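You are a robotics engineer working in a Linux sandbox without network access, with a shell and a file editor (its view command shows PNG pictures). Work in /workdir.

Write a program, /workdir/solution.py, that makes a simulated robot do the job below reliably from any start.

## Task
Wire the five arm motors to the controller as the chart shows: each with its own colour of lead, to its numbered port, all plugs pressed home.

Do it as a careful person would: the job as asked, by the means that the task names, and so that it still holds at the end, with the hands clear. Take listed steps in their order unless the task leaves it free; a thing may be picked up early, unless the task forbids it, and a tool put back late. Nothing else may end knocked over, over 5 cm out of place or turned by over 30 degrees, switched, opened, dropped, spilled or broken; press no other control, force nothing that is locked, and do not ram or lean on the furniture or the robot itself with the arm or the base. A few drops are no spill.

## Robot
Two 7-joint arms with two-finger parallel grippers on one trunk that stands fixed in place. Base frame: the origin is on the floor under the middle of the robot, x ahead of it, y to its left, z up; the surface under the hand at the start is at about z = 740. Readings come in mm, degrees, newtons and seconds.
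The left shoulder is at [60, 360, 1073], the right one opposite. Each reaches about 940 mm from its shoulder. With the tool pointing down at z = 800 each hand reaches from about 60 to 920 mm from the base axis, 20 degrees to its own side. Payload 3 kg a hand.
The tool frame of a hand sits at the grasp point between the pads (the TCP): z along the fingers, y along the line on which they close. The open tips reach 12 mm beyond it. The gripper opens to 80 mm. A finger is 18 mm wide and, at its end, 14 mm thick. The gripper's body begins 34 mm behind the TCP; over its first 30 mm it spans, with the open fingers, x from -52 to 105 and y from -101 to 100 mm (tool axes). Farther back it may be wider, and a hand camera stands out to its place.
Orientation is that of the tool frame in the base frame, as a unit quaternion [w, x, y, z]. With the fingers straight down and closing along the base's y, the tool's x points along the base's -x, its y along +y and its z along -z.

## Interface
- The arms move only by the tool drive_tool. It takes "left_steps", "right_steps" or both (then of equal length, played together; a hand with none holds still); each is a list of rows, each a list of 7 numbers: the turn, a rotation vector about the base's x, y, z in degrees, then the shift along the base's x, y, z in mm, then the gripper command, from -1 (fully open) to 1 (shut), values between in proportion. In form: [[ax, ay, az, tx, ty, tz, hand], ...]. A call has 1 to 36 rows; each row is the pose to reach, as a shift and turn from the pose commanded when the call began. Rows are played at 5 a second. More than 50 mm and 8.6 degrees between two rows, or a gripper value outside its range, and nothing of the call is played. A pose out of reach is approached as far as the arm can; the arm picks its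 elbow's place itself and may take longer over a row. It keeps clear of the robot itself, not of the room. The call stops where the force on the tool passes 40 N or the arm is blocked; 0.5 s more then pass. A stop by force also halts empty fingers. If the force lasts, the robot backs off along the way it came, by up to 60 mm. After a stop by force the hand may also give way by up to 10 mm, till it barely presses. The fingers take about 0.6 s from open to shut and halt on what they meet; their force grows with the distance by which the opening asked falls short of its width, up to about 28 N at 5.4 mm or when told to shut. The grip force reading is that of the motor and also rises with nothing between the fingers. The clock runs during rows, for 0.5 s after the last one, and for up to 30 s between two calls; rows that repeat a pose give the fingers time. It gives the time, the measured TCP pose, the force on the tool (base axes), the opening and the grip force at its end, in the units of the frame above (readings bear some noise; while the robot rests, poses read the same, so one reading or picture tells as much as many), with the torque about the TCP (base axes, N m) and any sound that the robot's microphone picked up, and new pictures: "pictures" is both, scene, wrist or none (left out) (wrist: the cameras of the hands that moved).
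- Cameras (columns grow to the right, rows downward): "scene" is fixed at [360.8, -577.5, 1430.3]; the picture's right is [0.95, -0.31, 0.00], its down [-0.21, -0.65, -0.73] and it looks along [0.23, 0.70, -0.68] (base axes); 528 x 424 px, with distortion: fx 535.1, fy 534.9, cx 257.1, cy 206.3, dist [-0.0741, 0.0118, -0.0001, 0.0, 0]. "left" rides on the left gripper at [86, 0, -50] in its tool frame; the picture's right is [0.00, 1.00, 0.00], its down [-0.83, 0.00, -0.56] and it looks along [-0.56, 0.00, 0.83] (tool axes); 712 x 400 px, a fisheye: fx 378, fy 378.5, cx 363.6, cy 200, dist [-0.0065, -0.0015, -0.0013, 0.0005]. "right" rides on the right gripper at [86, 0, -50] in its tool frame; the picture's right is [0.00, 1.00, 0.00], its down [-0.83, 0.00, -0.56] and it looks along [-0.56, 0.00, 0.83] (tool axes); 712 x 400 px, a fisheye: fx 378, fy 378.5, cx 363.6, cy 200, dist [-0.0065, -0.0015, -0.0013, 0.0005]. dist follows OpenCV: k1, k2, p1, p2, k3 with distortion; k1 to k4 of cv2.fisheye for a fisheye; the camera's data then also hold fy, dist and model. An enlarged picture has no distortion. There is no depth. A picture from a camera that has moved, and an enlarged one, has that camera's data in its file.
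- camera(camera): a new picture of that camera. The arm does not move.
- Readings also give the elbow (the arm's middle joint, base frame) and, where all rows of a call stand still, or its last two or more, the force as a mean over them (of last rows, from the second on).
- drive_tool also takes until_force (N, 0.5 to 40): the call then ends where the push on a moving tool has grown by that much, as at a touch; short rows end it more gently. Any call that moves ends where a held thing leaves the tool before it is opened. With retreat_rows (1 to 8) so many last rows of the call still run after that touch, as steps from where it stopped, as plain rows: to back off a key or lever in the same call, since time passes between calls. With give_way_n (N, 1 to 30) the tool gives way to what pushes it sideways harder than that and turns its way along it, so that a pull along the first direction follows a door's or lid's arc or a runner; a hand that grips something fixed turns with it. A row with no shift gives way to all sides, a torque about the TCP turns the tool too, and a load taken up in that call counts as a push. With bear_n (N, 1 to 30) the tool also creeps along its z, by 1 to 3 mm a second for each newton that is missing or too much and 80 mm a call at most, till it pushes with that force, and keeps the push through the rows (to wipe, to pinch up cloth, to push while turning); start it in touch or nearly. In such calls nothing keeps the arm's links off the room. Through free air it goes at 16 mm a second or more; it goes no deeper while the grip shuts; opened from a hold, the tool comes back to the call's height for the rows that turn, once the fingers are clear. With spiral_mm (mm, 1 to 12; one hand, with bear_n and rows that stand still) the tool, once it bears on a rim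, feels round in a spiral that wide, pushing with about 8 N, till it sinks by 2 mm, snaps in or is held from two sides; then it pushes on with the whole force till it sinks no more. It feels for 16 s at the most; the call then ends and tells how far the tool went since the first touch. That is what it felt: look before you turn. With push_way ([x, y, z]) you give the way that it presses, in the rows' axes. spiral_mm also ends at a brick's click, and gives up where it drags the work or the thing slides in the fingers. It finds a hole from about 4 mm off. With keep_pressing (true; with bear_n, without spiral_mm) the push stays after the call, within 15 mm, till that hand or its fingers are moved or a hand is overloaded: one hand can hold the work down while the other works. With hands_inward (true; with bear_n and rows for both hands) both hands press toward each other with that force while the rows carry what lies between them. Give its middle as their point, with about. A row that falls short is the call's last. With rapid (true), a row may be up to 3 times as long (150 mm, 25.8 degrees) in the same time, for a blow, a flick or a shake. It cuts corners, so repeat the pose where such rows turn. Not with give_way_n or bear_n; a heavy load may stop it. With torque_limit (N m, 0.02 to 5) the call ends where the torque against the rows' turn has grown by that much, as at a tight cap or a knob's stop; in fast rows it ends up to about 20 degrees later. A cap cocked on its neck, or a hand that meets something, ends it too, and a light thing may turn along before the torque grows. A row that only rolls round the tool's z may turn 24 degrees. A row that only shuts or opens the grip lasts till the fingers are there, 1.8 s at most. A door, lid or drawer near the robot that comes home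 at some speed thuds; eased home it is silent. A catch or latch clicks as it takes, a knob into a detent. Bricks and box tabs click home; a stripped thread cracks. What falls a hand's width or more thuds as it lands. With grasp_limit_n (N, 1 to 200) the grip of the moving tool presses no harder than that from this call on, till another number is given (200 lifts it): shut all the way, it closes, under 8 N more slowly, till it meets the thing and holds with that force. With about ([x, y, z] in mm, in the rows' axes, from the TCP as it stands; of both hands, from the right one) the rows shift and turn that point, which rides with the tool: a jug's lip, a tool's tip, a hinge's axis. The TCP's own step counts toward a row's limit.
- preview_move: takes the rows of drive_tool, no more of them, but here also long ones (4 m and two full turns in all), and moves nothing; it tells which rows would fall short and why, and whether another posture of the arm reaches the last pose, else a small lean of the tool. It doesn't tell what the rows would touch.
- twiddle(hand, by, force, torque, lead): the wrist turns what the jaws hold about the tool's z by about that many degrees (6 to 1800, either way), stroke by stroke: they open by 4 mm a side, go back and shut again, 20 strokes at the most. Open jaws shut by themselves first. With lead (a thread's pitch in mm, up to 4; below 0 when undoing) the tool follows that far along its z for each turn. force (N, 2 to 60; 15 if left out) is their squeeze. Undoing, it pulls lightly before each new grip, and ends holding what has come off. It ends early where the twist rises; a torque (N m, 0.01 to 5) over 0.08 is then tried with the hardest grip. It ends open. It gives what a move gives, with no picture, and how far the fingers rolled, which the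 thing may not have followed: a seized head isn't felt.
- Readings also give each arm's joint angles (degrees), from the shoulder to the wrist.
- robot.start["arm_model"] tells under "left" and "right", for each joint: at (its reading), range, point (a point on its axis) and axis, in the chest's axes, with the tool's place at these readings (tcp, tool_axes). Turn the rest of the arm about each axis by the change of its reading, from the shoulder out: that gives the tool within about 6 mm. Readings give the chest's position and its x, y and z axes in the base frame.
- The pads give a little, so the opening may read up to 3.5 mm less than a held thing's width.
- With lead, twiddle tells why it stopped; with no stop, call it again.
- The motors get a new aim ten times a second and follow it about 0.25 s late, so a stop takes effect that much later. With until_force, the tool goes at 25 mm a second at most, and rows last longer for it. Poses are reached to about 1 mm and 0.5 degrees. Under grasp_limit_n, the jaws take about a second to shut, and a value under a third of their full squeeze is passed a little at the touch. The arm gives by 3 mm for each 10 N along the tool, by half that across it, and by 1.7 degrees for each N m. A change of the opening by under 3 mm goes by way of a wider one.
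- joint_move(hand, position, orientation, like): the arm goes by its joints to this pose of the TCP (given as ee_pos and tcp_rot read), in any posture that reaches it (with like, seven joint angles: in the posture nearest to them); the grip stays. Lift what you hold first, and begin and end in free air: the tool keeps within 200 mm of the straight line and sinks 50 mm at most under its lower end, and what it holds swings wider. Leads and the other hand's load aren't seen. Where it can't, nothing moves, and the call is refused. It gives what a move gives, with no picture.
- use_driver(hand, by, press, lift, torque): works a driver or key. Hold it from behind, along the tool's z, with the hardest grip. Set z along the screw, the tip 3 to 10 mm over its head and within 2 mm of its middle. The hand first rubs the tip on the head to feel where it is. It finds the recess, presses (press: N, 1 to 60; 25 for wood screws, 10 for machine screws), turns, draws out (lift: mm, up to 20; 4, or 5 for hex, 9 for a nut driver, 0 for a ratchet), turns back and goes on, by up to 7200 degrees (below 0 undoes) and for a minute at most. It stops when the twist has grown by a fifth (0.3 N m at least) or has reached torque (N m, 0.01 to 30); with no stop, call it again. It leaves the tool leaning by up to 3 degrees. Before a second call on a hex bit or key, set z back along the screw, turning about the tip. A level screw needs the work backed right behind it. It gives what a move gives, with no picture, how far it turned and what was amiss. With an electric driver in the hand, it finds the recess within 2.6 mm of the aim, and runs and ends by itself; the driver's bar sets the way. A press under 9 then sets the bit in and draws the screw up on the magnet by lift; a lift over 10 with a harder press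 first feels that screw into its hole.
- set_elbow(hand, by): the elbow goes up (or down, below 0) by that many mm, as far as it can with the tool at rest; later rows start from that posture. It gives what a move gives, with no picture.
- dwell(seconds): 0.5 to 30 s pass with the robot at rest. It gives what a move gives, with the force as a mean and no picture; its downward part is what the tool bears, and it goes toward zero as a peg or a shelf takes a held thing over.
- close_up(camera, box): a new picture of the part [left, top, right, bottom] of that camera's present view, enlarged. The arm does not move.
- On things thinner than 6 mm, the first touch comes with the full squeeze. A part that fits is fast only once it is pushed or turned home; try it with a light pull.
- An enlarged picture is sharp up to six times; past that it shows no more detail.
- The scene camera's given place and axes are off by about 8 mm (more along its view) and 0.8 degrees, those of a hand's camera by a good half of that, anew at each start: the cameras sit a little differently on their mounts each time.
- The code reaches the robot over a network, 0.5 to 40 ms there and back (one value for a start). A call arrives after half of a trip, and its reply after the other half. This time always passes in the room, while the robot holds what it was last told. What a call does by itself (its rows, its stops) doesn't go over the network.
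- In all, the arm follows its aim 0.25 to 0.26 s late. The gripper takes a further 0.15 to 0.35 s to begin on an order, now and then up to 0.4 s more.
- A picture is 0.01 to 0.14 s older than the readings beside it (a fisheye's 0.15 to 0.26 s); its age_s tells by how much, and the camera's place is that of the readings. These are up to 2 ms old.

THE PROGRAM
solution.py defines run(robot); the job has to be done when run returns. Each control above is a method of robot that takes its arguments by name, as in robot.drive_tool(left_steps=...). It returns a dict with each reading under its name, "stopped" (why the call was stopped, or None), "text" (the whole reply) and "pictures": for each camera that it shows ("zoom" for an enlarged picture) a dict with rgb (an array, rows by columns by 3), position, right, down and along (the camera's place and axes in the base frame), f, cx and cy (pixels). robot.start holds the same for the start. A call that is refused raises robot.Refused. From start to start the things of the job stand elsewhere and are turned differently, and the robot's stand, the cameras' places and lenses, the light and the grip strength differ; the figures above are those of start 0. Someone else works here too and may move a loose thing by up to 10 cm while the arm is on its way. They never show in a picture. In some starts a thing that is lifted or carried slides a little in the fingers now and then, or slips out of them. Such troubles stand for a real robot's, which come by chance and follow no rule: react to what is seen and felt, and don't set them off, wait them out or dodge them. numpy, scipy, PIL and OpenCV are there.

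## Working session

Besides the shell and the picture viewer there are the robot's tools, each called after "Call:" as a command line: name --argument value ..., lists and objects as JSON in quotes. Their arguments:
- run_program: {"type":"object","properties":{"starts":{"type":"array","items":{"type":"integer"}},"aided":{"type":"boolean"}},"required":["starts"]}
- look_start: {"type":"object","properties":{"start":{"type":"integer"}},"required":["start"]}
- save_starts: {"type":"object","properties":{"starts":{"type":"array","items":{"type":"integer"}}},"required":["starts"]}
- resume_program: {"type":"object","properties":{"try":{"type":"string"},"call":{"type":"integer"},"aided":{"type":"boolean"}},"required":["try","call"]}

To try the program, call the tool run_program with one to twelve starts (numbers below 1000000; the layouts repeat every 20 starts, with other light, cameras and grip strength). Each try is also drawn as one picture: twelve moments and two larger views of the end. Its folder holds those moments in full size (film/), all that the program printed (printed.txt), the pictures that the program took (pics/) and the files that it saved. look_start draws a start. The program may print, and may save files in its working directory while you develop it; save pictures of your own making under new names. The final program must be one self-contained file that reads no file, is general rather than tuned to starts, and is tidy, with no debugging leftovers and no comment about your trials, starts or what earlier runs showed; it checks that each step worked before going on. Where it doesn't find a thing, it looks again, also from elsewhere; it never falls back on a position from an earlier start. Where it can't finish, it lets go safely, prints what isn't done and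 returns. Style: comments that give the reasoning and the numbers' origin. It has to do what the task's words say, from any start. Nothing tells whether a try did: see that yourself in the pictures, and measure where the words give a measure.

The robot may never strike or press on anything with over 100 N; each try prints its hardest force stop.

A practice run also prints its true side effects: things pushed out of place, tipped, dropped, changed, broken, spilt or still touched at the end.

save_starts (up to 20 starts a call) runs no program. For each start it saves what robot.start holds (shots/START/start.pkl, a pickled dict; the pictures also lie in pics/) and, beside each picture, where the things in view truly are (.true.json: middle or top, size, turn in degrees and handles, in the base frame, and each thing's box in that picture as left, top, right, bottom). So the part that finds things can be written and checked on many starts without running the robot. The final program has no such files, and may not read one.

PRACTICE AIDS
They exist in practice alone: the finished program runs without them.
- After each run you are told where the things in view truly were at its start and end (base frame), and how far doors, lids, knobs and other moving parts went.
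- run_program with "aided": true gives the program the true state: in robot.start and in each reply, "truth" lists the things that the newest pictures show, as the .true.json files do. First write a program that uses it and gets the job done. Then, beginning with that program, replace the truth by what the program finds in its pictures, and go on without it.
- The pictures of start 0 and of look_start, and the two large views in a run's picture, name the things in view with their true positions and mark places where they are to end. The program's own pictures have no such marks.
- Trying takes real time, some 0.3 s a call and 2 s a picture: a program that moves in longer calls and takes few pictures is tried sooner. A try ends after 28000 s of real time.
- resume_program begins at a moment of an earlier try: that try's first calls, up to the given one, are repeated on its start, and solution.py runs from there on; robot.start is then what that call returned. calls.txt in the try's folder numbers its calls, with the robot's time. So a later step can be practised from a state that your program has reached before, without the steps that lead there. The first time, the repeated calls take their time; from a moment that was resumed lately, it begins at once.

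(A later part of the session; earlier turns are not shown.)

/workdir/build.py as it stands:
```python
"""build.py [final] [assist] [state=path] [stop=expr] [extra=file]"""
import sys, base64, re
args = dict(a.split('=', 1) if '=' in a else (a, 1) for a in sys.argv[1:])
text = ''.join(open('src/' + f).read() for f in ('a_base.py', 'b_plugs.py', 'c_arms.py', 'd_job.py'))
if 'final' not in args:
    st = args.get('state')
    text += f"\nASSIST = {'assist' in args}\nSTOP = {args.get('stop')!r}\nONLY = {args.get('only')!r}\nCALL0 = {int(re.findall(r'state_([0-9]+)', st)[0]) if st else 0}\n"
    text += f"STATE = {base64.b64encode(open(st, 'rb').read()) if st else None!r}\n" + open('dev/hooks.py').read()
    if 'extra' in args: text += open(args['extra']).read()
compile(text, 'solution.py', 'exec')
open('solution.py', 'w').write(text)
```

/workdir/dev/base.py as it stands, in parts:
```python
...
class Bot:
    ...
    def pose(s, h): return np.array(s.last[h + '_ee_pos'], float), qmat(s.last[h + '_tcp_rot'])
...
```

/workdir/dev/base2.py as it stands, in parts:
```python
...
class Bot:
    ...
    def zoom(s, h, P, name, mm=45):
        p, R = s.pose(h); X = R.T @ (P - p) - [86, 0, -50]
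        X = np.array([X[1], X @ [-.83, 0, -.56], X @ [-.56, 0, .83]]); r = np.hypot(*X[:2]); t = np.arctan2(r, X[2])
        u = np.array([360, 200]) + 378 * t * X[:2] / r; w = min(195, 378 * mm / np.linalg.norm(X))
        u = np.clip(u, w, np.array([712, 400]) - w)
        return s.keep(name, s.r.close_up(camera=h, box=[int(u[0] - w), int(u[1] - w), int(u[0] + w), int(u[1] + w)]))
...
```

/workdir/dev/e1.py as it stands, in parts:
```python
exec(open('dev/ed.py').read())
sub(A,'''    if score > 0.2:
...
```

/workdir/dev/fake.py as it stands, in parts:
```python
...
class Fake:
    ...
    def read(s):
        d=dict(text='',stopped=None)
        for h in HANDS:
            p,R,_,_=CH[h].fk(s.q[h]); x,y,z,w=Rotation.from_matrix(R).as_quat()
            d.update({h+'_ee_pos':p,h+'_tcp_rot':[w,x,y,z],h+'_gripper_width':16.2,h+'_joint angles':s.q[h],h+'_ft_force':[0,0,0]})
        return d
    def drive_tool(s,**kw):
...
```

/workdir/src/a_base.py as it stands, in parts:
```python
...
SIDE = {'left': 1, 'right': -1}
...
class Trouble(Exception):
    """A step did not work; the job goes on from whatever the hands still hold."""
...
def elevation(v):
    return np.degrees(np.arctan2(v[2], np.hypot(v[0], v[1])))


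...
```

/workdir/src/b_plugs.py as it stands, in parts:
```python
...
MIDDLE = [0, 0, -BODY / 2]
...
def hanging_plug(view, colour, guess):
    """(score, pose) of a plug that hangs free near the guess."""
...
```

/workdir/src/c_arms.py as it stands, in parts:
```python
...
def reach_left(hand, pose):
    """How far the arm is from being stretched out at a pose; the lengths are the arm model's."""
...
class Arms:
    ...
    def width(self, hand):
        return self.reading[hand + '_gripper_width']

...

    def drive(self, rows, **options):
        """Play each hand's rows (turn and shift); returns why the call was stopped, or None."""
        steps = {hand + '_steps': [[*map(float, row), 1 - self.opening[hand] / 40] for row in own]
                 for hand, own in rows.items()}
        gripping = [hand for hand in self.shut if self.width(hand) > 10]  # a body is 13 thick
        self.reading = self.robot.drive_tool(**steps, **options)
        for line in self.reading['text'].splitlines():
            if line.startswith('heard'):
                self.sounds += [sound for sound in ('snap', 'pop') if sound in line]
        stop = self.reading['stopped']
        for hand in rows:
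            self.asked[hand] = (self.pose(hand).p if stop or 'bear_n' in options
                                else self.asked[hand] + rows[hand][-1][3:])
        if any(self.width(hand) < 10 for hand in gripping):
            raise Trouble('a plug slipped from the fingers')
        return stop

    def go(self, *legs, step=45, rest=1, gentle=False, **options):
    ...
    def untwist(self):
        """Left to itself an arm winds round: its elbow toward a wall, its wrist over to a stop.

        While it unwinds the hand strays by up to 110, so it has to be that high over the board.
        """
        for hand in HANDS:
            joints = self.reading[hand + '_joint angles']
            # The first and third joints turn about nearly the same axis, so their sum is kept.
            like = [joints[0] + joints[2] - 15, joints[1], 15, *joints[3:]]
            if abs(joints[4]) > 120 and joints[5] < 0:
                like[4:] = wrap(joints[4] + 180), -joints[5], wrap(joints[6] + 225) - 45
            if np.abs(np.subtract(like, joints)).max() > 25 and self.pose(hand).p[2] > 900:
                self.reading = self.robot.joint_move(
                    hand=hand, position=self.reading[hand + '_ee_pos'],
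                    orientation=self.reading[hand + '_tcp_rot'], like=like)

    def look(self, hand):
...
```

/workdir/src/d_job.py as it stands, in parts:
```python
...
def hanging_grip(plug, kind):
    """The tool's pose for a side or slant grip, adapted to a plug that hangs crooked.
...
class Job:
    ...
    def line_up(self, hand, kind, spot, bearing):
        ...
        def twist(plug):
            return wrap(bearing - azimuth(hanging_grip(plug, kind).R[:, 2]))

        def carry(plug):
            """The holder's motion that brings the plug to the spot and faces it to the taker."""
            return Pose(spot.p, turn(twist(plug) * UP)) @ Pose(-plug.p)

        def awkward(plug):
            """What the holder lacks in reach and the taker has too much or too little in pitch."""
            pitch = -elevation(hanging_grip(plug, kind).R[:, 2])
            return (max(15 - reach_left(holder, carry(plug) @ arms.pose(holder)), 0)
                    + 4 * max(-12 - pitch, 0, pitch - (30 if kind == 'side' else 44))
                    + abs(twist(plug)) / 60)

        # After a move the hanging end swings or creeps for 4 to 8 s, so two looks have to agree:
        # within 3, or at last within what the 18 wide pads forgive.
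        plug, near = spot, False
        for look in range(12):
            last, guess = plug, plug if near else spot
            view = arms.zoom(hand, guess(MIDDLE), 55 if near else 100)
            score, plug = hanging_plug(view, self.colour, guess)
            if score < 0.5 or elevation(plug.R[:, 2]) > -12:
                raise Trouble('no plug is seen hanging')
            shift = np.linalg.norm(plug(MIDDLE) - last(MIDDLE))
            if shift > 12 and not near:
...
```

```bash
cd /workdir && cat dev/ed.py && cat > /tmp/e.py <<'E'
exec(open('dev/ed.py').read())
def rep(path, old, new):
    s = open(path).read(); assert s.count(old) == 1, (s.count(old), old); open(path, 'w').write(s.replace(old, new))
rep(C, '''    def drive(self, rows, **options):
''', '''    def heed(self, reply):
        """Take in a reply's readings and sounds, and notice a grip that has been lost."""
        gripping = [hand for hand in self.shut if self.width(hand) > 10]  # a body is 13 thick
        self.reading = reply
        for line in reply['text'].splitlines():
            if line.startswith('heard'):
                self.sounds += [sound for sound in ('snap', 'pop') if sound in line]
        if any(self.width(hand) < 10 for hand in gripping):
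            raise Trouble('a plug slipped from the fingers')

    def wait(self, seconds):
        self.heed(self.robot.dwell(seconds=float(np.clip(seconds, 0.5, 30))))

    def drive(self, rows, **options):
''')
rep(C, '''        gripping = [hand for hand in self.shut if self.width(hand) > 10]  # a body is 13 thick
        self.reading = self.robot.drive_tool(**steps, **options)
        for line in self.reading['text'].splitlines():
            if line.startswith('heard'):
                self.sounds += [sound for sound in ('snap', 'pop') if sound in line]
        stop = self.reading['stopped']
        for hand in rows:
            self.asked[hand] = (self.pose(hand).p if stop or 'bear_n' in options
                                else self.asked[hand] + rows[hand][-1][3:])
        if any(self.width(hand) < 10 for hand in gripping):
            raise Trouble('a plug slipped from the fingers')
        return stop
''', '''        reply = self.robot.drive_tool(**steps, **options)
        stop = reply['stopped']
        for hand in rows:
            self.asked[hand] = (np.array(reply[hand + '_ee_pos']) if stop or 'bear_n' in options
                                else self.asked[hand] + rows[hand][-1][3:])
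        self.heed(reply)
        return stop
''')
rep(C, '''                self.reading = self.robot.joint_move(
                    hand=hand, position=self.reading[hand + '_ee_pos'],
                    orientation=self.reading[hand + '_tcp_rot'], like=like)
''', '''                self.heed(self.robot.joint_move(
                    hand=hand, position=self.reading[hand + '_ee_pos'],
                    orientation=self.reading[hand + '_tcp_rot'], like=like))
''')
rep(D, '''            """What the holder lacks in reach and the taker has too much or too little in pitch."""
            pitch = -elevation(hanging_grip(plug, kind).R[:, 2])
            return (max(15 - reach_left(holder, carry(plug) @ arms.pose(holder)), 0)
                    + 4 * max(-12 - pitch, 0, pitch - (30 if kind == 'side' else 44))
                    + abs(twist(plug)) / 60)

        # After a move the hanging end swings or creeps for 4 to 8 s, so two looks have to agree:
        # within 3, or at last within what the 18 wide pads forgive.
        plug, near = spot, False
        for look in range(12):
            last, guess = plug, plug if near else spot
            view = arms.zoom(hand, guess(MIDDLE), 55 if near else 100)
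            score, plug = hanging_plug(view, self.colour, guess)
            if score < 0.5 or elevation(plug.R[:, 2]) > -12:
                raise Trouble('no plug is seen hanging')
''', '''            """What the holder lacks in reach, and how far the taker is out of its range.

            Rolled by 55, its last joint is at the stop, and the elbow would swing out to a wall.
            """
            pitch = -elevation(hanging_grip(plug, kind).R[:, 2])
            roll = SIDE[hand] * elevation(plug.R[:, 1])
            return (max(15 - reach_left(holder, carry(plug) @ arms.pose(holder)), 0)
                    + 4 * max(0, -12 - pitch, pitch - (30 if kind == 'side' else 44), roll - 42)
                    + abs(twist(plug)) / 60)

        # The hanging end swings, by about 3 less each second. Two looks have to agree: within 3,
        # or at last within what the 18 wide pads forgive.
        plug, near, shift = spot, False, 6
        for look in range(12):
            arms.wait(shift / 3)
            last, guess = plug, plug if near else spot
            view = arms.zoom(hand, guess(MIDDLE), 55 if near else 100)
            score, plug = hanging_plug(view, self.colour, guess)
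            # What leans 45 away from the last sighting is not the plug, but the room behind it.
            if (score < 0.5 or elevation(plug.R[:, 2]) > -12
                    or (near and plug.R[:, 2] @ last.R[:, 2] < 0.7)):
                raise Trouble('no plug is seen hanging')
''')
E
python3 /tmp/e.py && python3 build.py stop='t>1500' && awk 'length>100' src/*.py
```

```text
def sub(f,a,b):
    s=open(f).read(); assert s.count(a)==1,(f,a,s.count(a)); open(f,'w').write(s.replace(a,b))
def between(f,a,b,new):
    s=open(f).read(); i=s.index(a); j=s.index(b,i) if b else len(s); open(f,'w').write(s[:i]+new+s[j:])
A,B,C,D=['src/'+f for f in ('a_base.py','b_plugs.py','c_arms.py','d_job.py')]
```

Call:
run_program --starts '[304,311,317,320,313,319]'

```text
start 304: the program ran to its end; ended at 902 s after 430 calls; force stops 0; side effects: none; picture: runs/040_start304/film.png
truly, at the start (base frame, mm): red motor lead middle [659.0, 269.0, 743.0]; red plug middle [632.0, 189.0, 746.0], turned -4.0 degrees; red plug middle [676.0, 186.0, 746.0], turned -4.0 degrees; yellow motor lead middle [686.0, -317.0, 743.0]; yellow plug middle [652.0, -238.0, 746.0], turned 8.0 degrees; yellow plug middle [696.0, -232.0, 746.0], turned 8.0 degrees; green motor lead middle [556.0, 299.0, 743.0]; green plug middle [522.0, 221.0, 746.0], turned -8.0 degrees; green plug middle [565.0, 214.0, 746.0], turned -8.0 degrees; blue motor lead middle [460.0, -280.0, 743.0]; blue plug middle [462.0, -196.0, 746.0], turned -17.0 degrees; blue plug middle [504.0, -208.0, 746.0], turned -17.0 degrees; white motor lead middle [774.0, 249.0, 743.0]; white plug middle [765.0, 165.0, 746.0], turned 9.0 degrees; white plug middle [809.0, 172.0, 746.0], turned 9.0 degrees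; wiring chart middle [857.0, -96.0, 873.0], turned -98.0 degrees
truly, at the end (base frame, mm): red motor lead middle [620.0, 60.0, 834.0]; red plug middle [690.0, 52.0, 798.0], turned -91.0 degrees; red plug middle [581.0, 114.0, 798.0], turned -90.0 degrees; yellow motor lead middle [649.0, 9.0, 829.0]; yellow plug middle [581.0, 52.0, 798.0], turned 89.0 degrees; yellow plug middle [690.0, -72.0, 798.0], turned 90.0 degrees; green motor lead middle [623.0, 55.0, 837.0]; green plug middle [690.0, 114.0, 798.0], turned -91.0 degrees; green plug middle [581.0, -10.0, 798.0], turned -90.0 degrees; blue motor lead middle [621.0, -102.0, 833.0]; blue plug middle [690.0, -134.0, 798.0], turned 90.0 degrees; blue plug middle [581.0, -72.0, 798.0], turned 90.0 degrees; white motor lead middle [639.0, -59.0, 843.0]; white plug middle [581.0, -134.0, 798.0], turned 91.0 degrees; white plug middle [690.0, -10.0, 798.0], turned -90.0 degrees; rumpled club t-shirt middle [610.0, -521.0, 777.0]
  calibrated (array([580.6, -10.1, 790. ]), np.float64(-0.01), {'left': array([-1.4,  0.9,  8.7, -0.3,  0.2,  0. ]), 'right': array([-3.4,  2. ,  8.4,  0. ,  0.1, -0. ])}) from [574.7  -4.  790. ] in 1.4s
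  chart [767.2 -84.8 740. ] WAr2 SHy4 ELg1 WRb5 GRw3
yellow lead: a plug slipped from the fingers
REGROUP #63 t110.3 yellow setbacks 1 afresh False {'left': 'slant', 'right': 'rear'} []
   NOTE #88 ['the right tool went since the first touch: [0.3, 0.7, -6.4]', 'heard: snap', 'stopped in row 5 (right hand): it sank and bears again, or is held from two sides; the commanded pose is now the measured one']
red lead: the hand touched something
REGROUP #254 t566.5 red setbacks 1 afresh False {'left': None, 'right': None} ['GRIPPER', '4', '1', '3', 'ELBOW', 'SHOULDER']
red lead: it does not lie still
REGROUP #269 t592.6 red setbacks 2 afresh False {'left': None, 'right': None} ['GRIPPER', '4', '1', '3', 'ELBOW', 'SHOULDER']
   NOTE #413 ['the left tool went since the first touch: [-2.7, 2.5, -7.8]', 'heard: snap', 'stopped in row 5 (left hand): it sank and bears again, or is held from two sides; the commanded pose is now the measured one']
Done: SHOULDER by the yellow lead to port 4
Done: ELBOW by the green lead to port 1
Done: GRIPPER by the white lead to port 3
Done: WAIST by the red lead to port 2
Done: WRIST by the blue lead to port 5
END #430 t902.3 real 2130s cpu 101s ['1', '2', '3', '4', '5', 'ELBOW', 'GRIPPER', 'SHOULDER', 'WAIST', 'WRIST']

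start 311: the program ran to its end; ended at 773 s after 391 calls; force stops 0; side effects: none; picture: runs/040_start311/film.png
truly, at the start (base frame, mm): red motor lead middle [711.0, 305.0, 743.0]; red plug middle [686.0, 224.0, 746.0], turned -2.0 degrees; red plug middle [730.0, 223.0, 746.0], turned -2.0 degrees; yellow motor lead middle [708.0, -321.0, 743.0]; yellow plug middle [704.0, -236.0, 746.0], turned -13.0 degrees; yellow plug middle [747.0, -246.0, 746.0], turned -13.0 degrees; green motor lead middle [561.0, 281.0, 743.0]; green plug middle [522.0, 205.0, 746.0], turned -12.0 degrees; green plug middle [566.0, 196.0, 746.0], turned -12.0 degrees; blue motor lead middle [650.0, -312.0, 743.0]; blue plug middle [608.0, -238.0, 746.0], turned 14.0 degrees; blue plug middle [651.0, -227.0, 746.0], turned 17.0 degrees; white motor lead middle [840.0, 309.0, 743.0]; white plug middle [812.0, 229.0, 746.0], turned -4.0 degrees; white plug middle [856.0, 226.0, 746.0], turned -4.0 degrees; rumpled club t-shirt middle [660.0, -521.0, 777.0]
truly, at the end (base frame, mm): red motor lead middle [678.0, 71.0, 867.0]; red plug middle [631.0, 114.0, 798.0], turned -89.0 degrees; red plug middle [740.0, 52.0, 798.0], turned -90.0 degrees; yellow motor lead middle [699.0, 4.0, 851.0]; yellow plug middle [631.0, 52.0, 798.0], turned 89.0 degrees; yellow plug middle [740.0, -72.0, 798.0], turned 90.0 degrees; green motor lead middle [672.0, 56.0, 842.0]; green plug middle [740.0, 114.0, 798.0], turned -90.0 degrees; green plug middle [631.0, -10.0, 798.0], turned -90.0 degrees; blue motor lead middle [673.0, -99.0, 830.0]; blue plug middle [740.0, -134.0, 798.0], turned 91.0 degrees; blue plug middle [631.0, -72.0, 798.0], turned 89.0 degrees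; white motor lead middle [700.0, -84.0, 832.0]; white plug middle [740.0, -10.0, 798.0], turned -90.0 degrees; white plug middle [631.0, -134.0, 798.0], turned 89.0 degrees; rumpled club t-shirt middle [660.0, -521.0, 777.0]
  calibrated (array([630.3,  -9.6, 789.9]), np.float64(0.06), {'left': array([-0.5,  2.8,  9.5, -0.2,  0.1,  0.2]), 'right': array([ 2.6,  1.4,  1.1, -0.1, -0.2, -0.2])}) from [628. -12. 790.] in 1.6s
  chart [812.5 -81.3 739.9] WAr2 SHy4 ELg1 WRb5 GRw3
   NOTE #76 ['the left tool went since the first touch: [-2.8, -1.1, -8.1]', 'heard: snap', 'stopped in row 5 (left hand): it sank and bears again, or is held from two sides; the commanded pose is now the measured one']
Done: SHOULDER by the yellow lead to port 4
Done: ELBOW by the green lead to port 1
Done: GRIPPER by the white lead to port 3
Done: WAIST by the red lead to port 2
Done: WRIST by the blue lead to port 5
END #391 t772.6 real 1868s cpu 83s ['1', '2', '3', '4', '5', 'ELBOW', 'GRIPPER', 'SHOULDER', 'WAIST', 'WRIST']

start 317: the program ran to its end; ended at 1536 s after 585 calls; force stops 2, the hardest at 40 N; side effects: none; picture: runs/040_start317/film.png
truly, at the start (base frame, mm): red motor lead middle [676.0, 365.0, 743.0]; red plug middle [678.0, 280.0, 746.0], turned 17.0 degrees; red plug middle [720.0, 292.0, 746.0], turned 16.0 degrees; yellow motor lead middle [791.0, -263.0, 743.0]; yellow plug middle [767.0, -181.0, 746.0], turned 1.0 degrees; yellow plug middle [811.0, -181.0, 746.0], turned 1.0 degrees; green motor lead middle [509.0, 213.0, 743.0]; green plug middle [496.0, 129.0, 746.0], turned 6.0 degrees; green plug middle [539.0, 133.0, 746.0], turned 6.0 degrees; blue motor lead middle [490.0, -129.0, 743.0]; blue plug middle [484.0, -44.0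, 746.0], turned -11.0 degrees; blue plug middle [527.0, -53.0, 746.0], turned -11.0 degrees; white motor lead middle [782.0, 290.0, 743.0]; white plug middle [792.0, 206.0, 746.0], turned 22.0 degrees; white plug middle [833.0, 222.0, 746.0], turned 22.0 degrees; rumpled club t-shirt middle [660.0, -471.0, 777.0]
truly, at the end (base frame, mm): red motor lead middle [669.0, 103.0, 831.0]; red plug middle [740.0, 102.0, 798.0], turned -90.0 degrees; red plug middle [631.0, 165.0, 798.0], turned -90.0 degrees; yellow motor lead middle [492.0, -12.0, 752.0]; yellow plug middle [443.0, -100.0, 750.0], turned 18.0 degrees; yellow plug middle [521.0, 54.0, 753.0], turned -167.0 degrees; green motor lead middle [672.0, 116.0, 851.0]; green plug middle [631.0, 40.0, 798.0], turned -89.0 degrees; green plug middle [740.0, 164.0, 798.0], turned -90.0 degrees; blue motor lead middle [693.0, -31.0, 858.0]; blue plug middle [631.0, -22.0, 798.0], turned 90.0 degrees; blue plug middle [740.0, -84.0, 798.0], turned 90.0 degrees; white motor lead middle [681.0, -22.0, 822.0]; white plug middle [740.0, 40.0, 798.0], turned -90.0 degrees; white plug middle [631.0, -83.0, 798.0], turned -90.0 degrees; rumpled club t-shirt middle [660.0, -471.0, 777.0]
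ell short
REGROUP #423 t1008.8 yellow setbacks 3 afresh True {'left': 'rear', 'right': None} ['ELBOW', 'GRIPPER', '2', 'WAIST', '1', '5', '3', 'WRIST']
yellow lead: no plug is seen hanging
REGROUP #445 t1086.6 yellow setbacks 4 afresh False {'left': None, 'right': 'any'} ['ELBOW', 'GRIPPER', '2', 'WAIST', '1', '5', '3', 'WRIST']
yellow lead: no plug is seen hanging
REGROUP #450 t1103.1 yellow setbacks 5 afresh False {'left': None, 'right': 'any'} ['ELBOW', 'GRIPPER', '2', 'WAIST', '1', '5', '3', 'WRIST']
   NOTE #484 ['heard: thud']
   NOTE #508 ['the left tool went since the first touch: [-0.8, -8.5, 1.9]', 'stopped in row 5 (left hand): the force on the tool passed its limit at 40 N (the readings are from after the stop); the commanded pose is now the measured one']
yellow lead: a plug slipped from the fingers
REGROUP #508 t1271.5 yellow setbacks 6 afresh True {'left': 'rear', 'right': 'slant'} ['ELBOW', 'GRIPPER', '2', 'WAIST', '1', '5', '3', 'WRIST']
   NOTE #509 ['heard: thud', 'stopped in row 1 (left hand): the force on the tool passed its limit at 40 N (the readings are from after the stop); the commanded pose is now the measured one']
yellow lead: stopped in row 1 (left hand): the force on the tool passed its limit at 40 N (the readings are from after the stop); the commanded pose is now the measured one
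REGROUP #510 t1273.0 yellow setbacks 7 afresh False {'left': 'rear', 'right': 'slant'} ['ELBOW', 'GRIPPER', '2', 'WAIST', '1', '5', '3', 'WRIST']
yellow lead: the plug hangs too crooked
REGROUP #521 t1303.1 yellow setbacks 8 afresh False {'left': 'any', 'right': None} ['ELBOW', 'GRIPPER', '2', 'WAIST', '1', '5', '3', 'WRIST']
yellow lead: the plug hangs too crooked
REGROUP #528 t1327.1 yellow setbacks 9 afresh True {'left': 'any', 'right': None} ['ELBOW', 'GRIPPER', '2', 'WAIST', '1', '5', '3', 'WRIST']
yellow lead: the plug hangs too crooked
REGROUP #566 t1420.9 yellow setbacks 1 afresh False {'left': None, 'right': 'any'} ['ELBOW', 'GRIPPER', '2', 'WAIST', '1', '5', '3', 'WRIST']
yellow lead: the plug hangs too crooked
REGROUP #573 t1468.8 yellow setbacks 2 afresh False {'left': None, 'right': 'any'} ['ELBOW', 'GRIPPER', '2', 'WAIST', '1', '5', '3', 'WRIST']
yellow lead: the plug hangs too crooked
REGROUP #580 t1517.0 yellow setbacks 3 afresh True {'left': None, 'right': 'any'} ['ELBOW', 'GRIPPER', '2', 'WAIST', '1', '5', '3', 'WRIST']
stopped by hook
END #585 t1536.4 real 3542s cpu 195s ['1', '2', '3', '5', 'ELBOW', 'GRIPPER', 'WAIST', 'WRIST']

start 320: the program ran to its end; ended at 802 s after 377 calls; force stops 0; side effects: none; picture: runs/040_start320/film.png
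truly, at the start (base frame, mm): red motor lead middle [683.0, 361.0, 743.0]; red plug middle [641.0, 288.0, 746.0], turned -14.0 degrees; red plug middle [684.0, 277.0, 746.0], turned -15.0 degrees; yellow motor lead middle [700.0, -257.0, 743.0]; yellow plug middle [644.0, -192.0, 746.0], turned 26.0 degrees; yellow plug middle [684.0, -173.0, 746.0], turned 26.0 degrees; green motor lead middle [502.0, 362.0, 743.0]; green plug middle [510.0, 278.0, 746.0], turned 21.0 degrees; green plug middle [551.0, 293.0, 746.0], turned 20.0 degrees; blue motor lead middle [529.0, -159.0, 743.0]; blue plug middle [465.0, -104.0, 746.0], turned 35.0 degrees; blue plug middle [501.0, -79.0, 746.0], turned 35.0 degrees; white motor lead middle [779.0, 315.0, 743.0]; white plug middle [777.0, 230.0, 746.0], turned 14.0 degrees; white plug middle [820.0, 241.0, 746.0], turned 14.0 degrees; wiring chart middle [859.0, -21.0, 873.0], turned -90.0 degrees
truly, at the end (base frame, mm): red motor lead middle [629.0, 124.0, 868.0]; red plug middle [581.0, 165.0, 798.0], turned -90.0 degrees; red plug middle [690.0, 102.0, 798.0], turned -90.0 degrees; yellow motor lead middle [641.0, 44.0, 815.0]; yellow plug middle [690.0, -22.0, 798.0], turned 89.0 degrees; yellow plug middle [581.0, 102.0, 798.0], turned -89.0 degrees; green motor lead middle [630.0, 101.0, 822.0]; green plug middle [690.0, 164.0, 798.0], turned -91.0 degrees; green plug middle [581.0, 41.0, 798.0], turned -90.0 degrees; blue motor lead middle [645.0, -26.0, 853.0]; blue plug middle [581.0, -22.0, 798.0], turned 90.0 degrees; blue plug middle [690.0, -83.0, 798.0], turned 91.0 degrees; white motor lead middle [632.0, -23.0, 820.0]; white plug middle [690.0, 40.0, 798.0], turned -90.0 degrees; white plug middle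 [581.0, -84.0, 798.0], turned -90.0 degrees; rumpled club t-shirt middle [610.0, -471.0, 777.0]
  calibrated (array([581.7,  40.2, 789.8]), np.float64(0.0), {'left': array([ 0.9, -1.2, -1.4,  0.2,  0.3,  0.4]), 'right': array([ 4.7,  1.2, -3.7,  0.3,  0.3, -0.2])}) from [585.3  38.7 790. ] in 1.4s
  chart [769.5 -22.4 739.8] WAr2 SHy4 ELg1 WRb5 GRw3
Done: SHOULDER by the yellow lead to port 4
Done: ELBOW by the green lead to port 1
Done: GRIPPER by the white lead to port 3
Done: WAIST by the red lead to port 2
Done: WRIST by the blue lead to port 5
END #377 t802.0 real 1889s cpu 89s ['1', '2', '3', '4', '5', 'ELBOW', 'GRIPPER', 'SHOULDER', 'WAIST', 'WRIST']

start 313: the program ran to its end; ended at 759 s after 375 calls; force stops 0; side effects: none; picture: runs/040_start313/film.png
truly, at the start (base frame, mm): red motor lead middle [671.0, 378.0, 743.0]; red plug middle [650.0, 296.0, 746.0], turned 1.0 degrees; red plug middle [694.0, 297.0, 746.0], turned 1.0 degrees; yellow motor lead middle [684.0, -240.0, 743.0]; yellow plug middle [641.0, -166.0, 746.0], turned 15.0 degrees; yellow plug middle [684.0, -155.0, 746.0], turned 15.0 degrees; green motor lead middle [506.0, 328.0, 743.0]; green plug middle [525.0, 245.0, 746.0], turned 28.0 degrees; green plug middle [564.0, 266.0, 746.0], turned 28.0 degrees; blue motor lead middle [550.0, -250.0, 743.0]; blue plug middle [500.0, -182.0, 746.0], turned 21.0 degrees; blue plug middle [542.0, -166.0, 746.0], turned 21.0 degrees; white motor lead middle [736.0, 305.0, 743.0]; white plug middle [675.0, 243.0, 746.0], turned -18.0 degrees; white plug middle [717.0, 230.0, 746.0], turned -18.0 degrees; wiring chart middle [866.0, -66.0, 873.0], turned -81.0 degrees
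truly, at the end (base frame, mm): red motor lead middle [628.0, 121.0, 868.0]; red plug middle [581.0, 164.0, 798.0], turned -90.0 degrees; red plug middle [690.0, 102.0, 798.0], turned -90.0 degrees; yellow motor lead middle [644.0, 49.0, 822.0]; yellow plug middle [690.0, -22.0, 798.0], turned 89.0 degrees; yellow plug middle [581.0, 102.0, 798.0], turned -89.0 degrees; green motor lead middle [631.0, 101.0, 821.0]; green plug middle [690.0, 164.0, 798.0], turned -90.0 degrees; green plug middle [581.0, 40.0, 798.0], turned -90.0 degrees; blue motor lead middle [623.0, -58.0, 831.0]; blue plug middle [690.0, -84.0, 798.0], turned 90.0 degrees; blue plug middle [581.0, -22.0, 798.0], turned 90.0 degrees; white motor lead middle [648.0, -38.0, 847.0]; white plug middle [581.0, -84.0, 798.0], turned -90.0 degrees; white plug middle [690.0, 40.0, 798.0], turned -90.0 degrees; rumpled club t-shirt middle [610.0, -471.0, 777.0]
  calibrated (array([581.7,  39.9, 789.9]), np.float64(-0.07), {'left': array([-1.4, -0.4, -2.4, -0.1, -0.3, -0. ]), 'right': array([0.7, 1.7, 2.8, 0.3, 0. , 0. ])}) from [581.3  44.  790. ] in 1.4s
  chart [776.1 -81.8 739.9] WAr2 SHy4 ELg1 WRb5 GRw3
Done: SHOULDER by the yellow lead to port 4
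Done: ELBOW by the green lead to port 1
Done: GRIPPER by the white lead to port 3
Done: WAIST by the red lead to port 2
Done: WRIST by the blue lead to port 5
END #375 t759.2 real 1797s cpu 74s ['1', '2', '3', '4', '5', 'ELBOW', 'GRIPPER', 'SHOULDER', 'WAIST', 'WRIST']

start 319: the program ran to its end; ended at 801 s after 406 calls; force stops 0; side effects: none; picture: runs/040_start319/film.png
truly, at the start (base frame, mm): red motor lead middle [647.0, 338.0, 743.0]; red plug middle [634.0, 254.0, 746.0], turned 7.0 degrees; red plug middle [678.0, 259.0, 746.0], turned 6.0 degrees; yellow motor lead middle [666.0, -234.0, 744.0]; yellow plug middle [692.0, -152.0, 746.0], turned -31.0 degrees; yellow plug middle [728.0, -176.0, 746.0], turned -33.0 degrees; green motor lead middle [470.0, 211.0, 743.0]; green plug middle [476.0, 127.0, 746.0], turned 19.0 degrees; green plug middle [517.0, 141.0, 746.0], turned 19.0 degrees; blue motor lead middle [600.0, -236.0, 745.0]; blue plug middle [538.0, -177.0, 746.0], turned 32.0 degrees; blue plug middle [576.0, -155.0, 746.0], turned 31.0 degrees; white motor lead middle [749.0, 346.0, 743.0]; white plug middle [715.0, 268.0, 746.0], turned -8.0 degrees; white plug middle [758.0, 262.0, 746.0], turned -8.0 degrees
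truly, at the end (base frame, mm): red motor lead middle [627.0, 119.0, 867.0]; red plug middle [581.0, 164.0, 798.0], turned -90.0 degrees; red plug middle [690.0, 102.0, 798.0], turned -90.0 degrees; yellow motor lead middle [641.0, 40.0, 859.0]; yellow plug middle [581.0, 102.0, 798.0], turned -90.0 degrees; yellow plug middle [690.0, -22.0, 798.0], turned 90.0 degrees; green motor lead middle [637.0, 100.0, 861.0]; green plug middle [581.0, 40.0, 798.0], turned -89.0 degrees; green plug middle [690.0, 164.0, 798.0], turned -90.0 degrees; blue motor lead middle [619.0, -80.0, 844.0]; blue plug middle [690.0, -84.0, 798.0], turned 90.0 degrees; blue plug middle [581.0, -22.0, 798.0], turned -90.0 degrees; white motor lead middle [641.0, -29.0, 860.0]; white plug middle [581.0, -84.0, 798.0], turned -89.0 degrees; white plug middle [690.0, 40.0, 798.0], turned -90.0 degrees; rumpled club t-shirt middle [610.0, -471.0, 777.0]
  calibrated (array([580.5,  40.1, 789.8]), np.float64(-0.14), {'left': array([ 0.6,  0.9,  0.7, -0.3,  0.1, -0.2]), 'right': array([ 2.7,  0.5, -7.2, -0.1, -0.3,  0.1])}) from [576.  36. 790.] in 1.4s
  chart [818.3 110.1 739.8] WAr2 SHy4 ELg1 WRb5 GRw3
Done: SHOULDER by the yellow lead to port 4
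Done: ELBOW by the green lead to port 1
Done: GRIPPER by the white lead to port 3
Done: WAIST by the red lead to port 2
Done: WRIST by the blue lead to port 5
END #406 t800.6 real 1880s cpu 89s ['1', '2', '3', '4', '5', 'ELBOW', 'GRIPPER', 'SHOULDER', 'WAIST', 'WRIST']
```

```bash
cd /workdir; grep -v "^ #\|hang #\|held #\|aside #\|lying #" runs/040_start317/log.txt | cut -c1-220 | head -130; head -30 runs/040_start317/printed.txt | cut -c1-200
```

```text
  calibrated (array([631.5,  40.8, 790. ]), np.float64(0.08), {'left': array([-2.6,  0.5,  5.2,  0.1,  0. ,  0.1]), 'right': array([ 0.3,  1.3, -1.5, -0. , -0.1, -0.1])}) from [629.3  38.7 790. ] in 1.5s
  chart [852.6 -80.1 740. ] WAr2 SHy4 ELg1 WRb5 GRw3
STEP #13 t9.7 yellow {'left': None, 'right': None} [] 13:12:56
STEP #21 t24.2 yellow {'left': None, 'right': 'any'} [] 13:13:21
STEP #36 t71.2 yellow {'left': 'side', 'right': 'any'} [] 13:14:50
STEP #38 t76.6 yellow {'left': 'any', 'right': None} [] 13:15:05
STEP #53 t130.0 yellow {'left': 'any', 'right': 'side'} [] 13:16:42
STEP #61 t141.9 yellow {'left': 'rear', 'right': None} [] 13:17:10
STEP #74 t177.4 yellow {'left': 'rear', 'right': 'slant'} [] 13:18:10
   NOTE #82 ['heard: snap', "stopped in row 13 (left hand): the force on the tool changed by as much as was asked; the commanded pose now lies on the row's line, as far along as the tool got"]
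STEP #84 t196.8 yellow {'left': None, 'right': 'slant'} ['4'] 13:19:07
   NOTE #92 ['heard: snap']
STEP #95 t218.5 green {'left': None, 'right': None} ['SHOULDER', '4'] 13:20:07
STEP #104 t236.2 green {'left': 'any', 'right': None} ['SHOULDER', '4'] 13:20:39
STEP #117 t279.4 green {'left': 'any', 'right': 'side'} ['SHOULDER', '4'] 13:22:20
STEP #126 t292.0 green {'left': 'rear', 'right': None} ['SHOULDER', '4'] 13:22:52
STEP #139 t322.7 green {'left': 'rear', 'right': 'slant'} ['SHOULDER', '4'] 13:23:53
   NOTE #146 ['heard: snap']
STEP #148 t338.6 green {'left': None, 'right': 'slant'} ['SHOULDER', '1', '4'] 13:24:44
   NOTE #154 ['heard: snap']
STEP #157 t359.6 white {'left': None, 'right': None} ['SHOULDER', 'ELBOW', '1', '4'] 13:25:33
STEP #167 t381.3 white {'left': 'any', 'right': None} ['SHOULDER', 'ELBOW', '1', '4'] 13:26:04
STEP #178 t408.9 white {'left': 'any', 'right': 'side'} ['SHOULDER', 'ELBOW', '1', '4'] 13:26:58
STEP #186 t420.9 white {'left': 'rear', 'right': None} ['SHOULDER', 'ELBOW', '1', '4'] 13:27:29
STEP #199 t453.1 white {'left': 'rear', 'right': 'slant'} ['SHOULDER', 'ELBOW', '1', '4'] 13:28:35
   NOTE #208 ['heard: snap']
STEP #210 t472.8 white {'left': None, 'right': 'slant'} ['4', 'ELBOW', '1', '3', 'SHOULDER'] 13:29:57
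   NOTE #218 ['heard: snap']
STEP #221 t494.6 red {'left': None, 'right': None} ['4', 'ELBOW', 'GRIPPER', '1', '3', 'SHOULDER'] 13:31:01
STEP #230 t511.7 red {'left': 'any', 'right': None} ['4', 'ELBOW', 'GRIPPER', '1', '3', 'SHOULDER'] 13:31:32
STEP #242 t540.3 red {'left': 'any', 'right': 'side'} ['4', 'ELBOW', 'GRIPPER', '1', '3', 'SHOULDER'] 13:32:40
STEP #250 t552.6 red {'left': 'rear', 'right': None} ['4', 'ELBOW', 'GRIPPER', '1', '3', 'SHOULDER'] 13:33:19
STEP #264 t585.5 red {'left': 'rear', 'right': 'slant'} ['4', 'ELBOW', 'GRIPPER', '1', '3', 'SHOULDER'] 13:34:39
REGROUP #266 t592.9 red setbacks 1 afresh False {'left': 'rear', 'right': 'slant'} ['4', 'ELBOW', 'GRIPPER', '1', '3', 'SHOULDER']
STEP #268 t597.7 red {'left': 'rear', 'right': None} ['4', 'ELBOW', 'GRIPPER', '1', '3', 'SHOULDER'] 13:35:20
   NOTE #269 ['heard: pop']
STEP #280 t656.7 red {'left': 'rear', 'right': 'slant'} ['4', 'ELBOW', 'GRIPPER', '1', '3', 'SHOULDER'] 13:37:33
   NOTE #288 ['heard: snap']
STEP #290 t674.4 red {'left': None, 'right': 'slant'} ['4', 'ELBOW', 'GRIPPER', '2', '1', '3', 'SHOULDER'] 13:38:48
   NOTE #296 ['heard: snap']
STEP #299 t695.2 blue {'left': None, 'right': None} ['4', 'ELBOW', 'GRIPPER', '2', 'WAIST', '1', '3', 'SHOULDER'] 13:39:53
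STEP #310 t716.0 blue {'left': None, 'right': 'any'} ['4', 'ELBOW', 'GRIPPER', '2', 'WAIST', '1', '3', 'SHOULDER'] 13:40:26
STEP #323 t746.8 blue {'left': 'side', 'right': 'any'} ['4', 'ELBOW', 'GRIPPER', '2', 'WAIST', '1', '3', 'SHOULDER'] 13:41:31
STEP #331 t759.1 blue {'left': None, 'right': 'rear'} ['4', 'ELBOW', 'GRIPPER', '2', 'WAIST', '1', '3', 'SHOULDER'] 13:42:05
STEP #350 t800.9 blue {'left': 'slant', 'right': 'rear'} ['4', 'ELBOW', 'GRIPPER', '2', 'WAIST', '1', '3', 'SHOULDER'] 13:43:30
   NOTE #362 ['heard: snap']
STEP #364 t819.2 blue {'left': 'slant', 'right': None} ['4', 'ELBOW', 'GRIPPER', '2', 'WAIST', '1', '5', '3', 'SHOULDER'] 13:44:34
   NOTE #370 ['heard: snap', "stopped in row 13 (left hand): the force on the tool changed by as much as was asked; the commanded pose now lies on the row's line, as far along as the tool got"]
  home #377 green [740.3 165.  790. ] 0.2658477320815109
  home #378 red [740.4 103.  790. ] 0.14203338454274217
  home #379 white [740.5  41.  790. ] None
  home #380 white [740.5  41.  790. ] 0.08750045742783641
  home #381 yellow [740.6 -21.  790. ] None
  home #382 yellow [740.6 -21.  790. ] None
  home #383 blue [740.6 -83.  790. ] 0.077943125486172
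  home #384 green [631.5  40.8 790. ] -0.09372008815682875
  home #385 white [631.6 -83.2 790. ] 0.08685557561136648
  home #386 yellow [631.4 102.8 790. ] 0.40545977314889114
  home #387 red [631.3 164.8 790. ] 0.027308526042816084
  home #388 blue [631.6 -21.2 790. ] 0.011330555582389934
  home #390 yellow [740.6 -21.  790. ] None
  home #391 yellow [740.6 -21.  790. ] None
STEP #392 t855.6 yellow {'left': None, 'right': None} ['4', 'ELBOW', 'GRIPPER', '2', 'WAIST', '1', '5', '3', 'WRIST', 'SHOULDER'] 13:46:11
REGROUP #395 t864.0 yellow setbacks 1 afresh False {'left': None, 'right': None} ['ELBOW', 'GRIPPER', '2', 'WAIST', '1', '5', '3', 'WRIST', 'SHOULDER']
STEP #399 t872.3 yellow {'left': None, 'right': None} ['ELBOW', 'GRIPPER', '2', 'WAIST', '1', '5', '3', 'WRIST', 'SHOULDER'] 13:46:37
   NOTE #403 ['heard: pop']
STEP #403 t883.8 yellow {'left': 'rear', 'right': None} ['ELBOW', 'GRIPPER', '2', 'WAIST', '1', '5', '3', 'WRIST'] 13:47:09
REGROUP #415 t961.9 yellow setbacks 2 afresh False {'left': 'rear', 'right': None} ['ELBOW', 'GRIPPER', '2', 'WAIST', '1', '5', '3', 'WRIST']
STEP #417 t968.4 yellow {'left': 'rear', 'right': None} ['ELBOW', 'GRIPPER', '2', 'WAIST', '1', '5', '3', 'WRIST'] 13:51:12
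REGROUP #423 t1008.8 yellow setbacks 3 afresh True {'left': 'rear', 'right': None} ['ELBOW', 'GRIPPER', '2', 'WAIST', '1', '5', '3', 'WRIST']
STEP #428 t1025.1 yellow {'left': None, 'right': None} ['ELBOW', 'GRIPPER', '2', 'WAIST', '1', '5', '3', 'WRIST'] 13:53:38
STEP #436 t1042.4 yellow {'left': None, 'right': 'any'} ['ELBOW', 'GRIPPER', '2', 'WAIST', '1', '5', '3', 'WRIST'] 13:54:04
REGROUP #445 t1086.6 yellow setbacks 4 afresh False {'left': None, 'right': 'any'} ['ELBOW', 'GRIPPER', '2', 'WAIST', '1', '5', '3', 'WRIST']
STEP #447 t1095.8 yellow {'left': None, 'right': 'any'} ['ELBOW', 'GRIPPER', '2', 'WAIST', '1', '5', '3', 'WRIST'] 13:55:51
REGROUP #450 t1103.1 yellow setbacks 5 afresh False {'left': None, 'right': 'any'} ['ELBOW', 'GRIPPER', '2', 'WAIST', '1', '5', '3', 'WRIST']
STEP #452 t1113.7 yellow {'left': None, 'right': 'any'} ['ELBOW', 'GRIPPER', '2', 'WAIST', '1', '5', '3', 'WRIST'] 13:56:32
STEP #465 t1157.8 yellow {'left': 'side', 'right': 'any'} ['ELBOW', 'GRIPPER', '2', 'WAIST', '1', '5', '3', 'WRIST'] 13:57:51
STEP #467 t1162.3 yellow {'left': 'any', 'right': None} ['ELBOW', 'GRIPPER', '2', 'WAIST', '1', '5', '3', 'WRIST'] 13:58:06
STEP #482 t1208.6 yellow {'left': 'any', 'right': 'side'} ['ELBOW', 'GRIPPER', '2', 'WAIST', '1', '5', '3', 'WRIST'] 13:59:20
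   NOTE #484 ['heard: thud']
STEP #490 t1221.3 yellow {'left': 'rear', 'right': None} ['ELBOW', 'GRIPPER', '2', 'WAIST', '1', '5', '3', 'WRIST'] 13:59:55
STEP #500 t1254.9 yellow {'left': 'rear', 'right': 'slant'} ['ELBOW', 'GRIPPER', '2', 'WAIST', '1', '5', '3', 'WRIST'] 14:01:20
   NOTE #507 ["stopped in row 11 (left hand): the force on the tool changed by as much as was asked; the commanded pose now lies on the row's line, as far along as the tool got"]
   NOTE #508 ['the left tool went since the first touch: [-0.8, -8.5, 1.9]', 'stopped in row 5 (left hand): the force on the tool passed its limit at 40 N (the readings are from after the stop); the commanded pose is now
REGROUP #508 t1271.5 yellow setbacks 6 afresh True {'left': 'rear', 'right': 'slant'} ['ELBOW', 'GRIPPER', '2', 'WAIST', '1', '5', '3', 'WRIST']
   NOTE #509 ['heard: thud', 'stopped in row 1 (left hand): the force on the tool passed its limit at 40 N (the readings are from after the stop); the commanded pose is now the measured one']
REGROUP #510 t1273.0 yellow setbacks 7 afresh False {'left': 'rear', 'right': 'slant'} ['ELBOW', 'GRIPPER', '2', 'WAIST', '1', '5', '3', 'WRIST']
STEP #513 t1280.3 yellow {'left': 'any', 'right': None} ['ELBOW', 'GRIPPER', '2', 'WAIST', '1', '5', '3', 'WRIST'] 14:02:55
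REGROUP #521 t1303.1 yellow setbacks 8 afresh False {'left': 'any', 'right': None} ['ELBOW', 'GRIPPER', '2', 'WAIST', '1', '5', '3', 'WRIST']
STEP #523 t1310.2 yellow {'left': 'any', 'right': None} ['ELBOW', 'GRIPPER', '2', 'WAIST', '1', '5', '3', 'WRIST'] 14:04:27
REGROUP #528 t1327.1 yellow setbacks 9 afresh True {'left': 'any', 'right': None} ['ELBOW', 'GRIPPER', '2', 'WAIST', '1', '5', '3', 'WRIST']
  home #537 green [740.3 165.  790. ] 0.06198331525104095
  home #538 red [740.4 103.  790. ] -0.17043802226942262
  home #539 white [740.5  41.  790. ] None
  home #540 white [740.5  41.  790. ] 0.09418309809359471
  home #541 blue [740.6 -83.  790. ] 0.11707163693904477
  home #542 green [631.5  40.8 790. ] -0.4631861618062203
  home #543 white [631.6 -83.2 790. ] 0.1235779924952567
  home #544 red [631.3 164.8 790. ] -0.4059065814396945
  home #545 blue [631.6 -21.2 790. ] -0.13793821770855175
STEP #546 t1355.4 yellow {'left': None, 'right': None} ['ELBOW', 'GRIPPER', '2', 'WAIST', '1', '5', '3', 'WRIST'] 14:06:37
STEP #561 t1377.3 yellow {'left': None, 'right': 'any'} ['ELBOW', 'GRIPPER', '2', 'WAIST', '1', '5', '3', 'WRIST'] 14:07:15
REGROUP #566 t1420.9 yellow setbacks 1 afresh False {'left': None, 'right': 'any'} ['ELBOW', 'GRIPPER', '2', 'WAIST', '1', '5', '3', 'WRIST']
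STEP #568 t1430.6 yellow {'left': None, 'right': 'any'} ['ELBOW', 'GRIPPER', '2', 'WAIST', '1', '5', '3', 'WRIST'] 14:08:43
REGROUP #573 t1468.8 yellow setbacks 2 afresh False {'left': None, 'right': 'any'} ['ELBOW', 'GRIPPER', '2', 'WAIST', '1', '5', '3', 'WRIST']
STEP #575 t1478.7 yellow {'left': None, 'right': 'any'} ['ELBOW', 'GRIPPER', '2', 'WAIST', '1', '5', '3', 'WRIST'] 14:09:53
REGROUP #580 t1517.0 yellow setbacks 3 afresh True {'left': None, 'right': 'any'} ['ELBOW', 'GRIPPER', '2', 'WAIST', '1', '5', '3', 'WRIST']
STEP #585 t1536.4 yellow {'left': None, 'right': None} ['ELBOW', 'GRIPPER', '2', 'WAIST', '1', '5', '3', 'WRIST'] 14:11:27
stopped by hook
END #585 t1536.4 real 3542s cpu 195s ['1', '2', '3', '5', 'ELBOW', 'GRIPPER', 'WAIST', 'WRIST']
  calibrated (array([631.5,  40.8, 790. ]), np.float64(0.08), {'left': array([-2.6,  0.5,  5.2,  0.1,  0. ,  0.1]), 'right': array([ 0.3,  1.3, -1.5, -0. , -0.1, -0.1])}) from [629.3  38.7 790. ] in 1
  chart [852.6 -80.1 740. ] WAr2 SHy4 ELg1 WRb5 GRw3
red lead: a plug slipped from the fingers
REGROUP #266 t592.9 red setbacks 1 afresh False {'left': 'rear', 'right': 'slant'} ['4', 'ELBOW', 'GRIPPER', '1', '3', 'SHOULDER']
   NOTE #269 ['heard: pop']
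yellow lead: the jaws came to 0.1 mm
REGROUP #395 t864.0 yellow setbacks 1 afresh False {'left': None, 'right': None} ['ELBOW', 'GRIPPER', '2', 'WAIST', '1', '5', '3', 'WRIST', 'SHOULDER']
   NOTE #403 ['heard: pop']
yellow lead: the plug hangs too crooked
REGROUP #415 t961.9 yellow setbacks 2 afresh False {'left': 'rear', 'right': None} ['ELBOW', 'GRIPPER', '2', 'WAIST', '1', '5', '3', 'WRIST']
yellow lead: an arm fell short
REGROUP #423 t1008.8 yellow setbacks 3 afresh True {'left': 'rear', 'right': None} ['ELBOW', 'GRIPPER', '2', 'WAIST', '1', '5', '3', 'WRIST']
yellow lead: no plug is seen hanging
REGROUP #445 t1086.6 yellow setbacks 4 afresh False {'left': None, 'right': 'any'} ['ELBOW', 'GRIPPER', '2', 'WAIST', '1', '5', '3', 'WRIST']
yellow lead: no plug is seen hanging
REGROUP #450 t1103.1 yellow setbacks 5 afresh False {'left': None, 'right': 'any'} ['ELBOW', 'GRIPPER', '2', 'WAIST', '1', '5', '3', 'WRIST']
   NOTE #484 ['heard: thud']
   NOTE #508 ['the left tool went since the first touch: [-0.8, -8.5, 1.9]', 'stopped in row 5 (left hand): the force on the tool passed its limit at 40 N (the readings are from after the stop); the c
yellow lead: a plug slipped from the fingers
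REGROUP #508 t1271.5 yellow setbacks 6 afresh True {'left': 'rear', 'right': 'slant'} ['ELBOW', 'GRIPPER', '2', 'WAIST', '1', '5', '3', 'WRIST']
   NOTE #509 ['heard: thud', 'stopped in row 1 (left hand): the force on the tool passed its limit at 40 N (the readings are from after the stop); the commanded pose is now the measured one']
yellow lead: stopped in row 1 (left hand): the force on the tool passed its limit at 40 N (the readings are from after the stop); the commanded pose is now the measured one
REGROUP #510 t1273.0 yellow setbacks 7 afresh False {'left': 'rear', 'right': 'slant'} ['ELBOW', 'GRIPPER', '2', 'WAIST', '1', '5', '3', 'WRIST']
yellow lead: the plug hangs too crooked
REGROUP #521 t1303.1 yellow setbacks 8 afresh False {'left': 'any', 'right': None} ['ELBOW', 'GRIPPER', '2', 'WAIST', '1', '5', '3', 'WRIST']
yellow lead: the plug hangs too crooked
REGROUP #528 t1327.1 yellow setbacks 9 afresh True {'left': 'any', 'right': None} ['ELBOW', 'GRIPPER', '2', 'WAIST', '1', '5', '3', 'WRIST']
yellow lead: the plug hangs too crooked
REGROUP #566 t1420.9 yellow setbacks 1 afresh False {'left': None, 'right': 'any'} ['ELBOW', 'GRIPPER', '2', 'WAIST', '1', '5', '3', 'WRIST']
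yellow lead: the plug hangs too crooked
```

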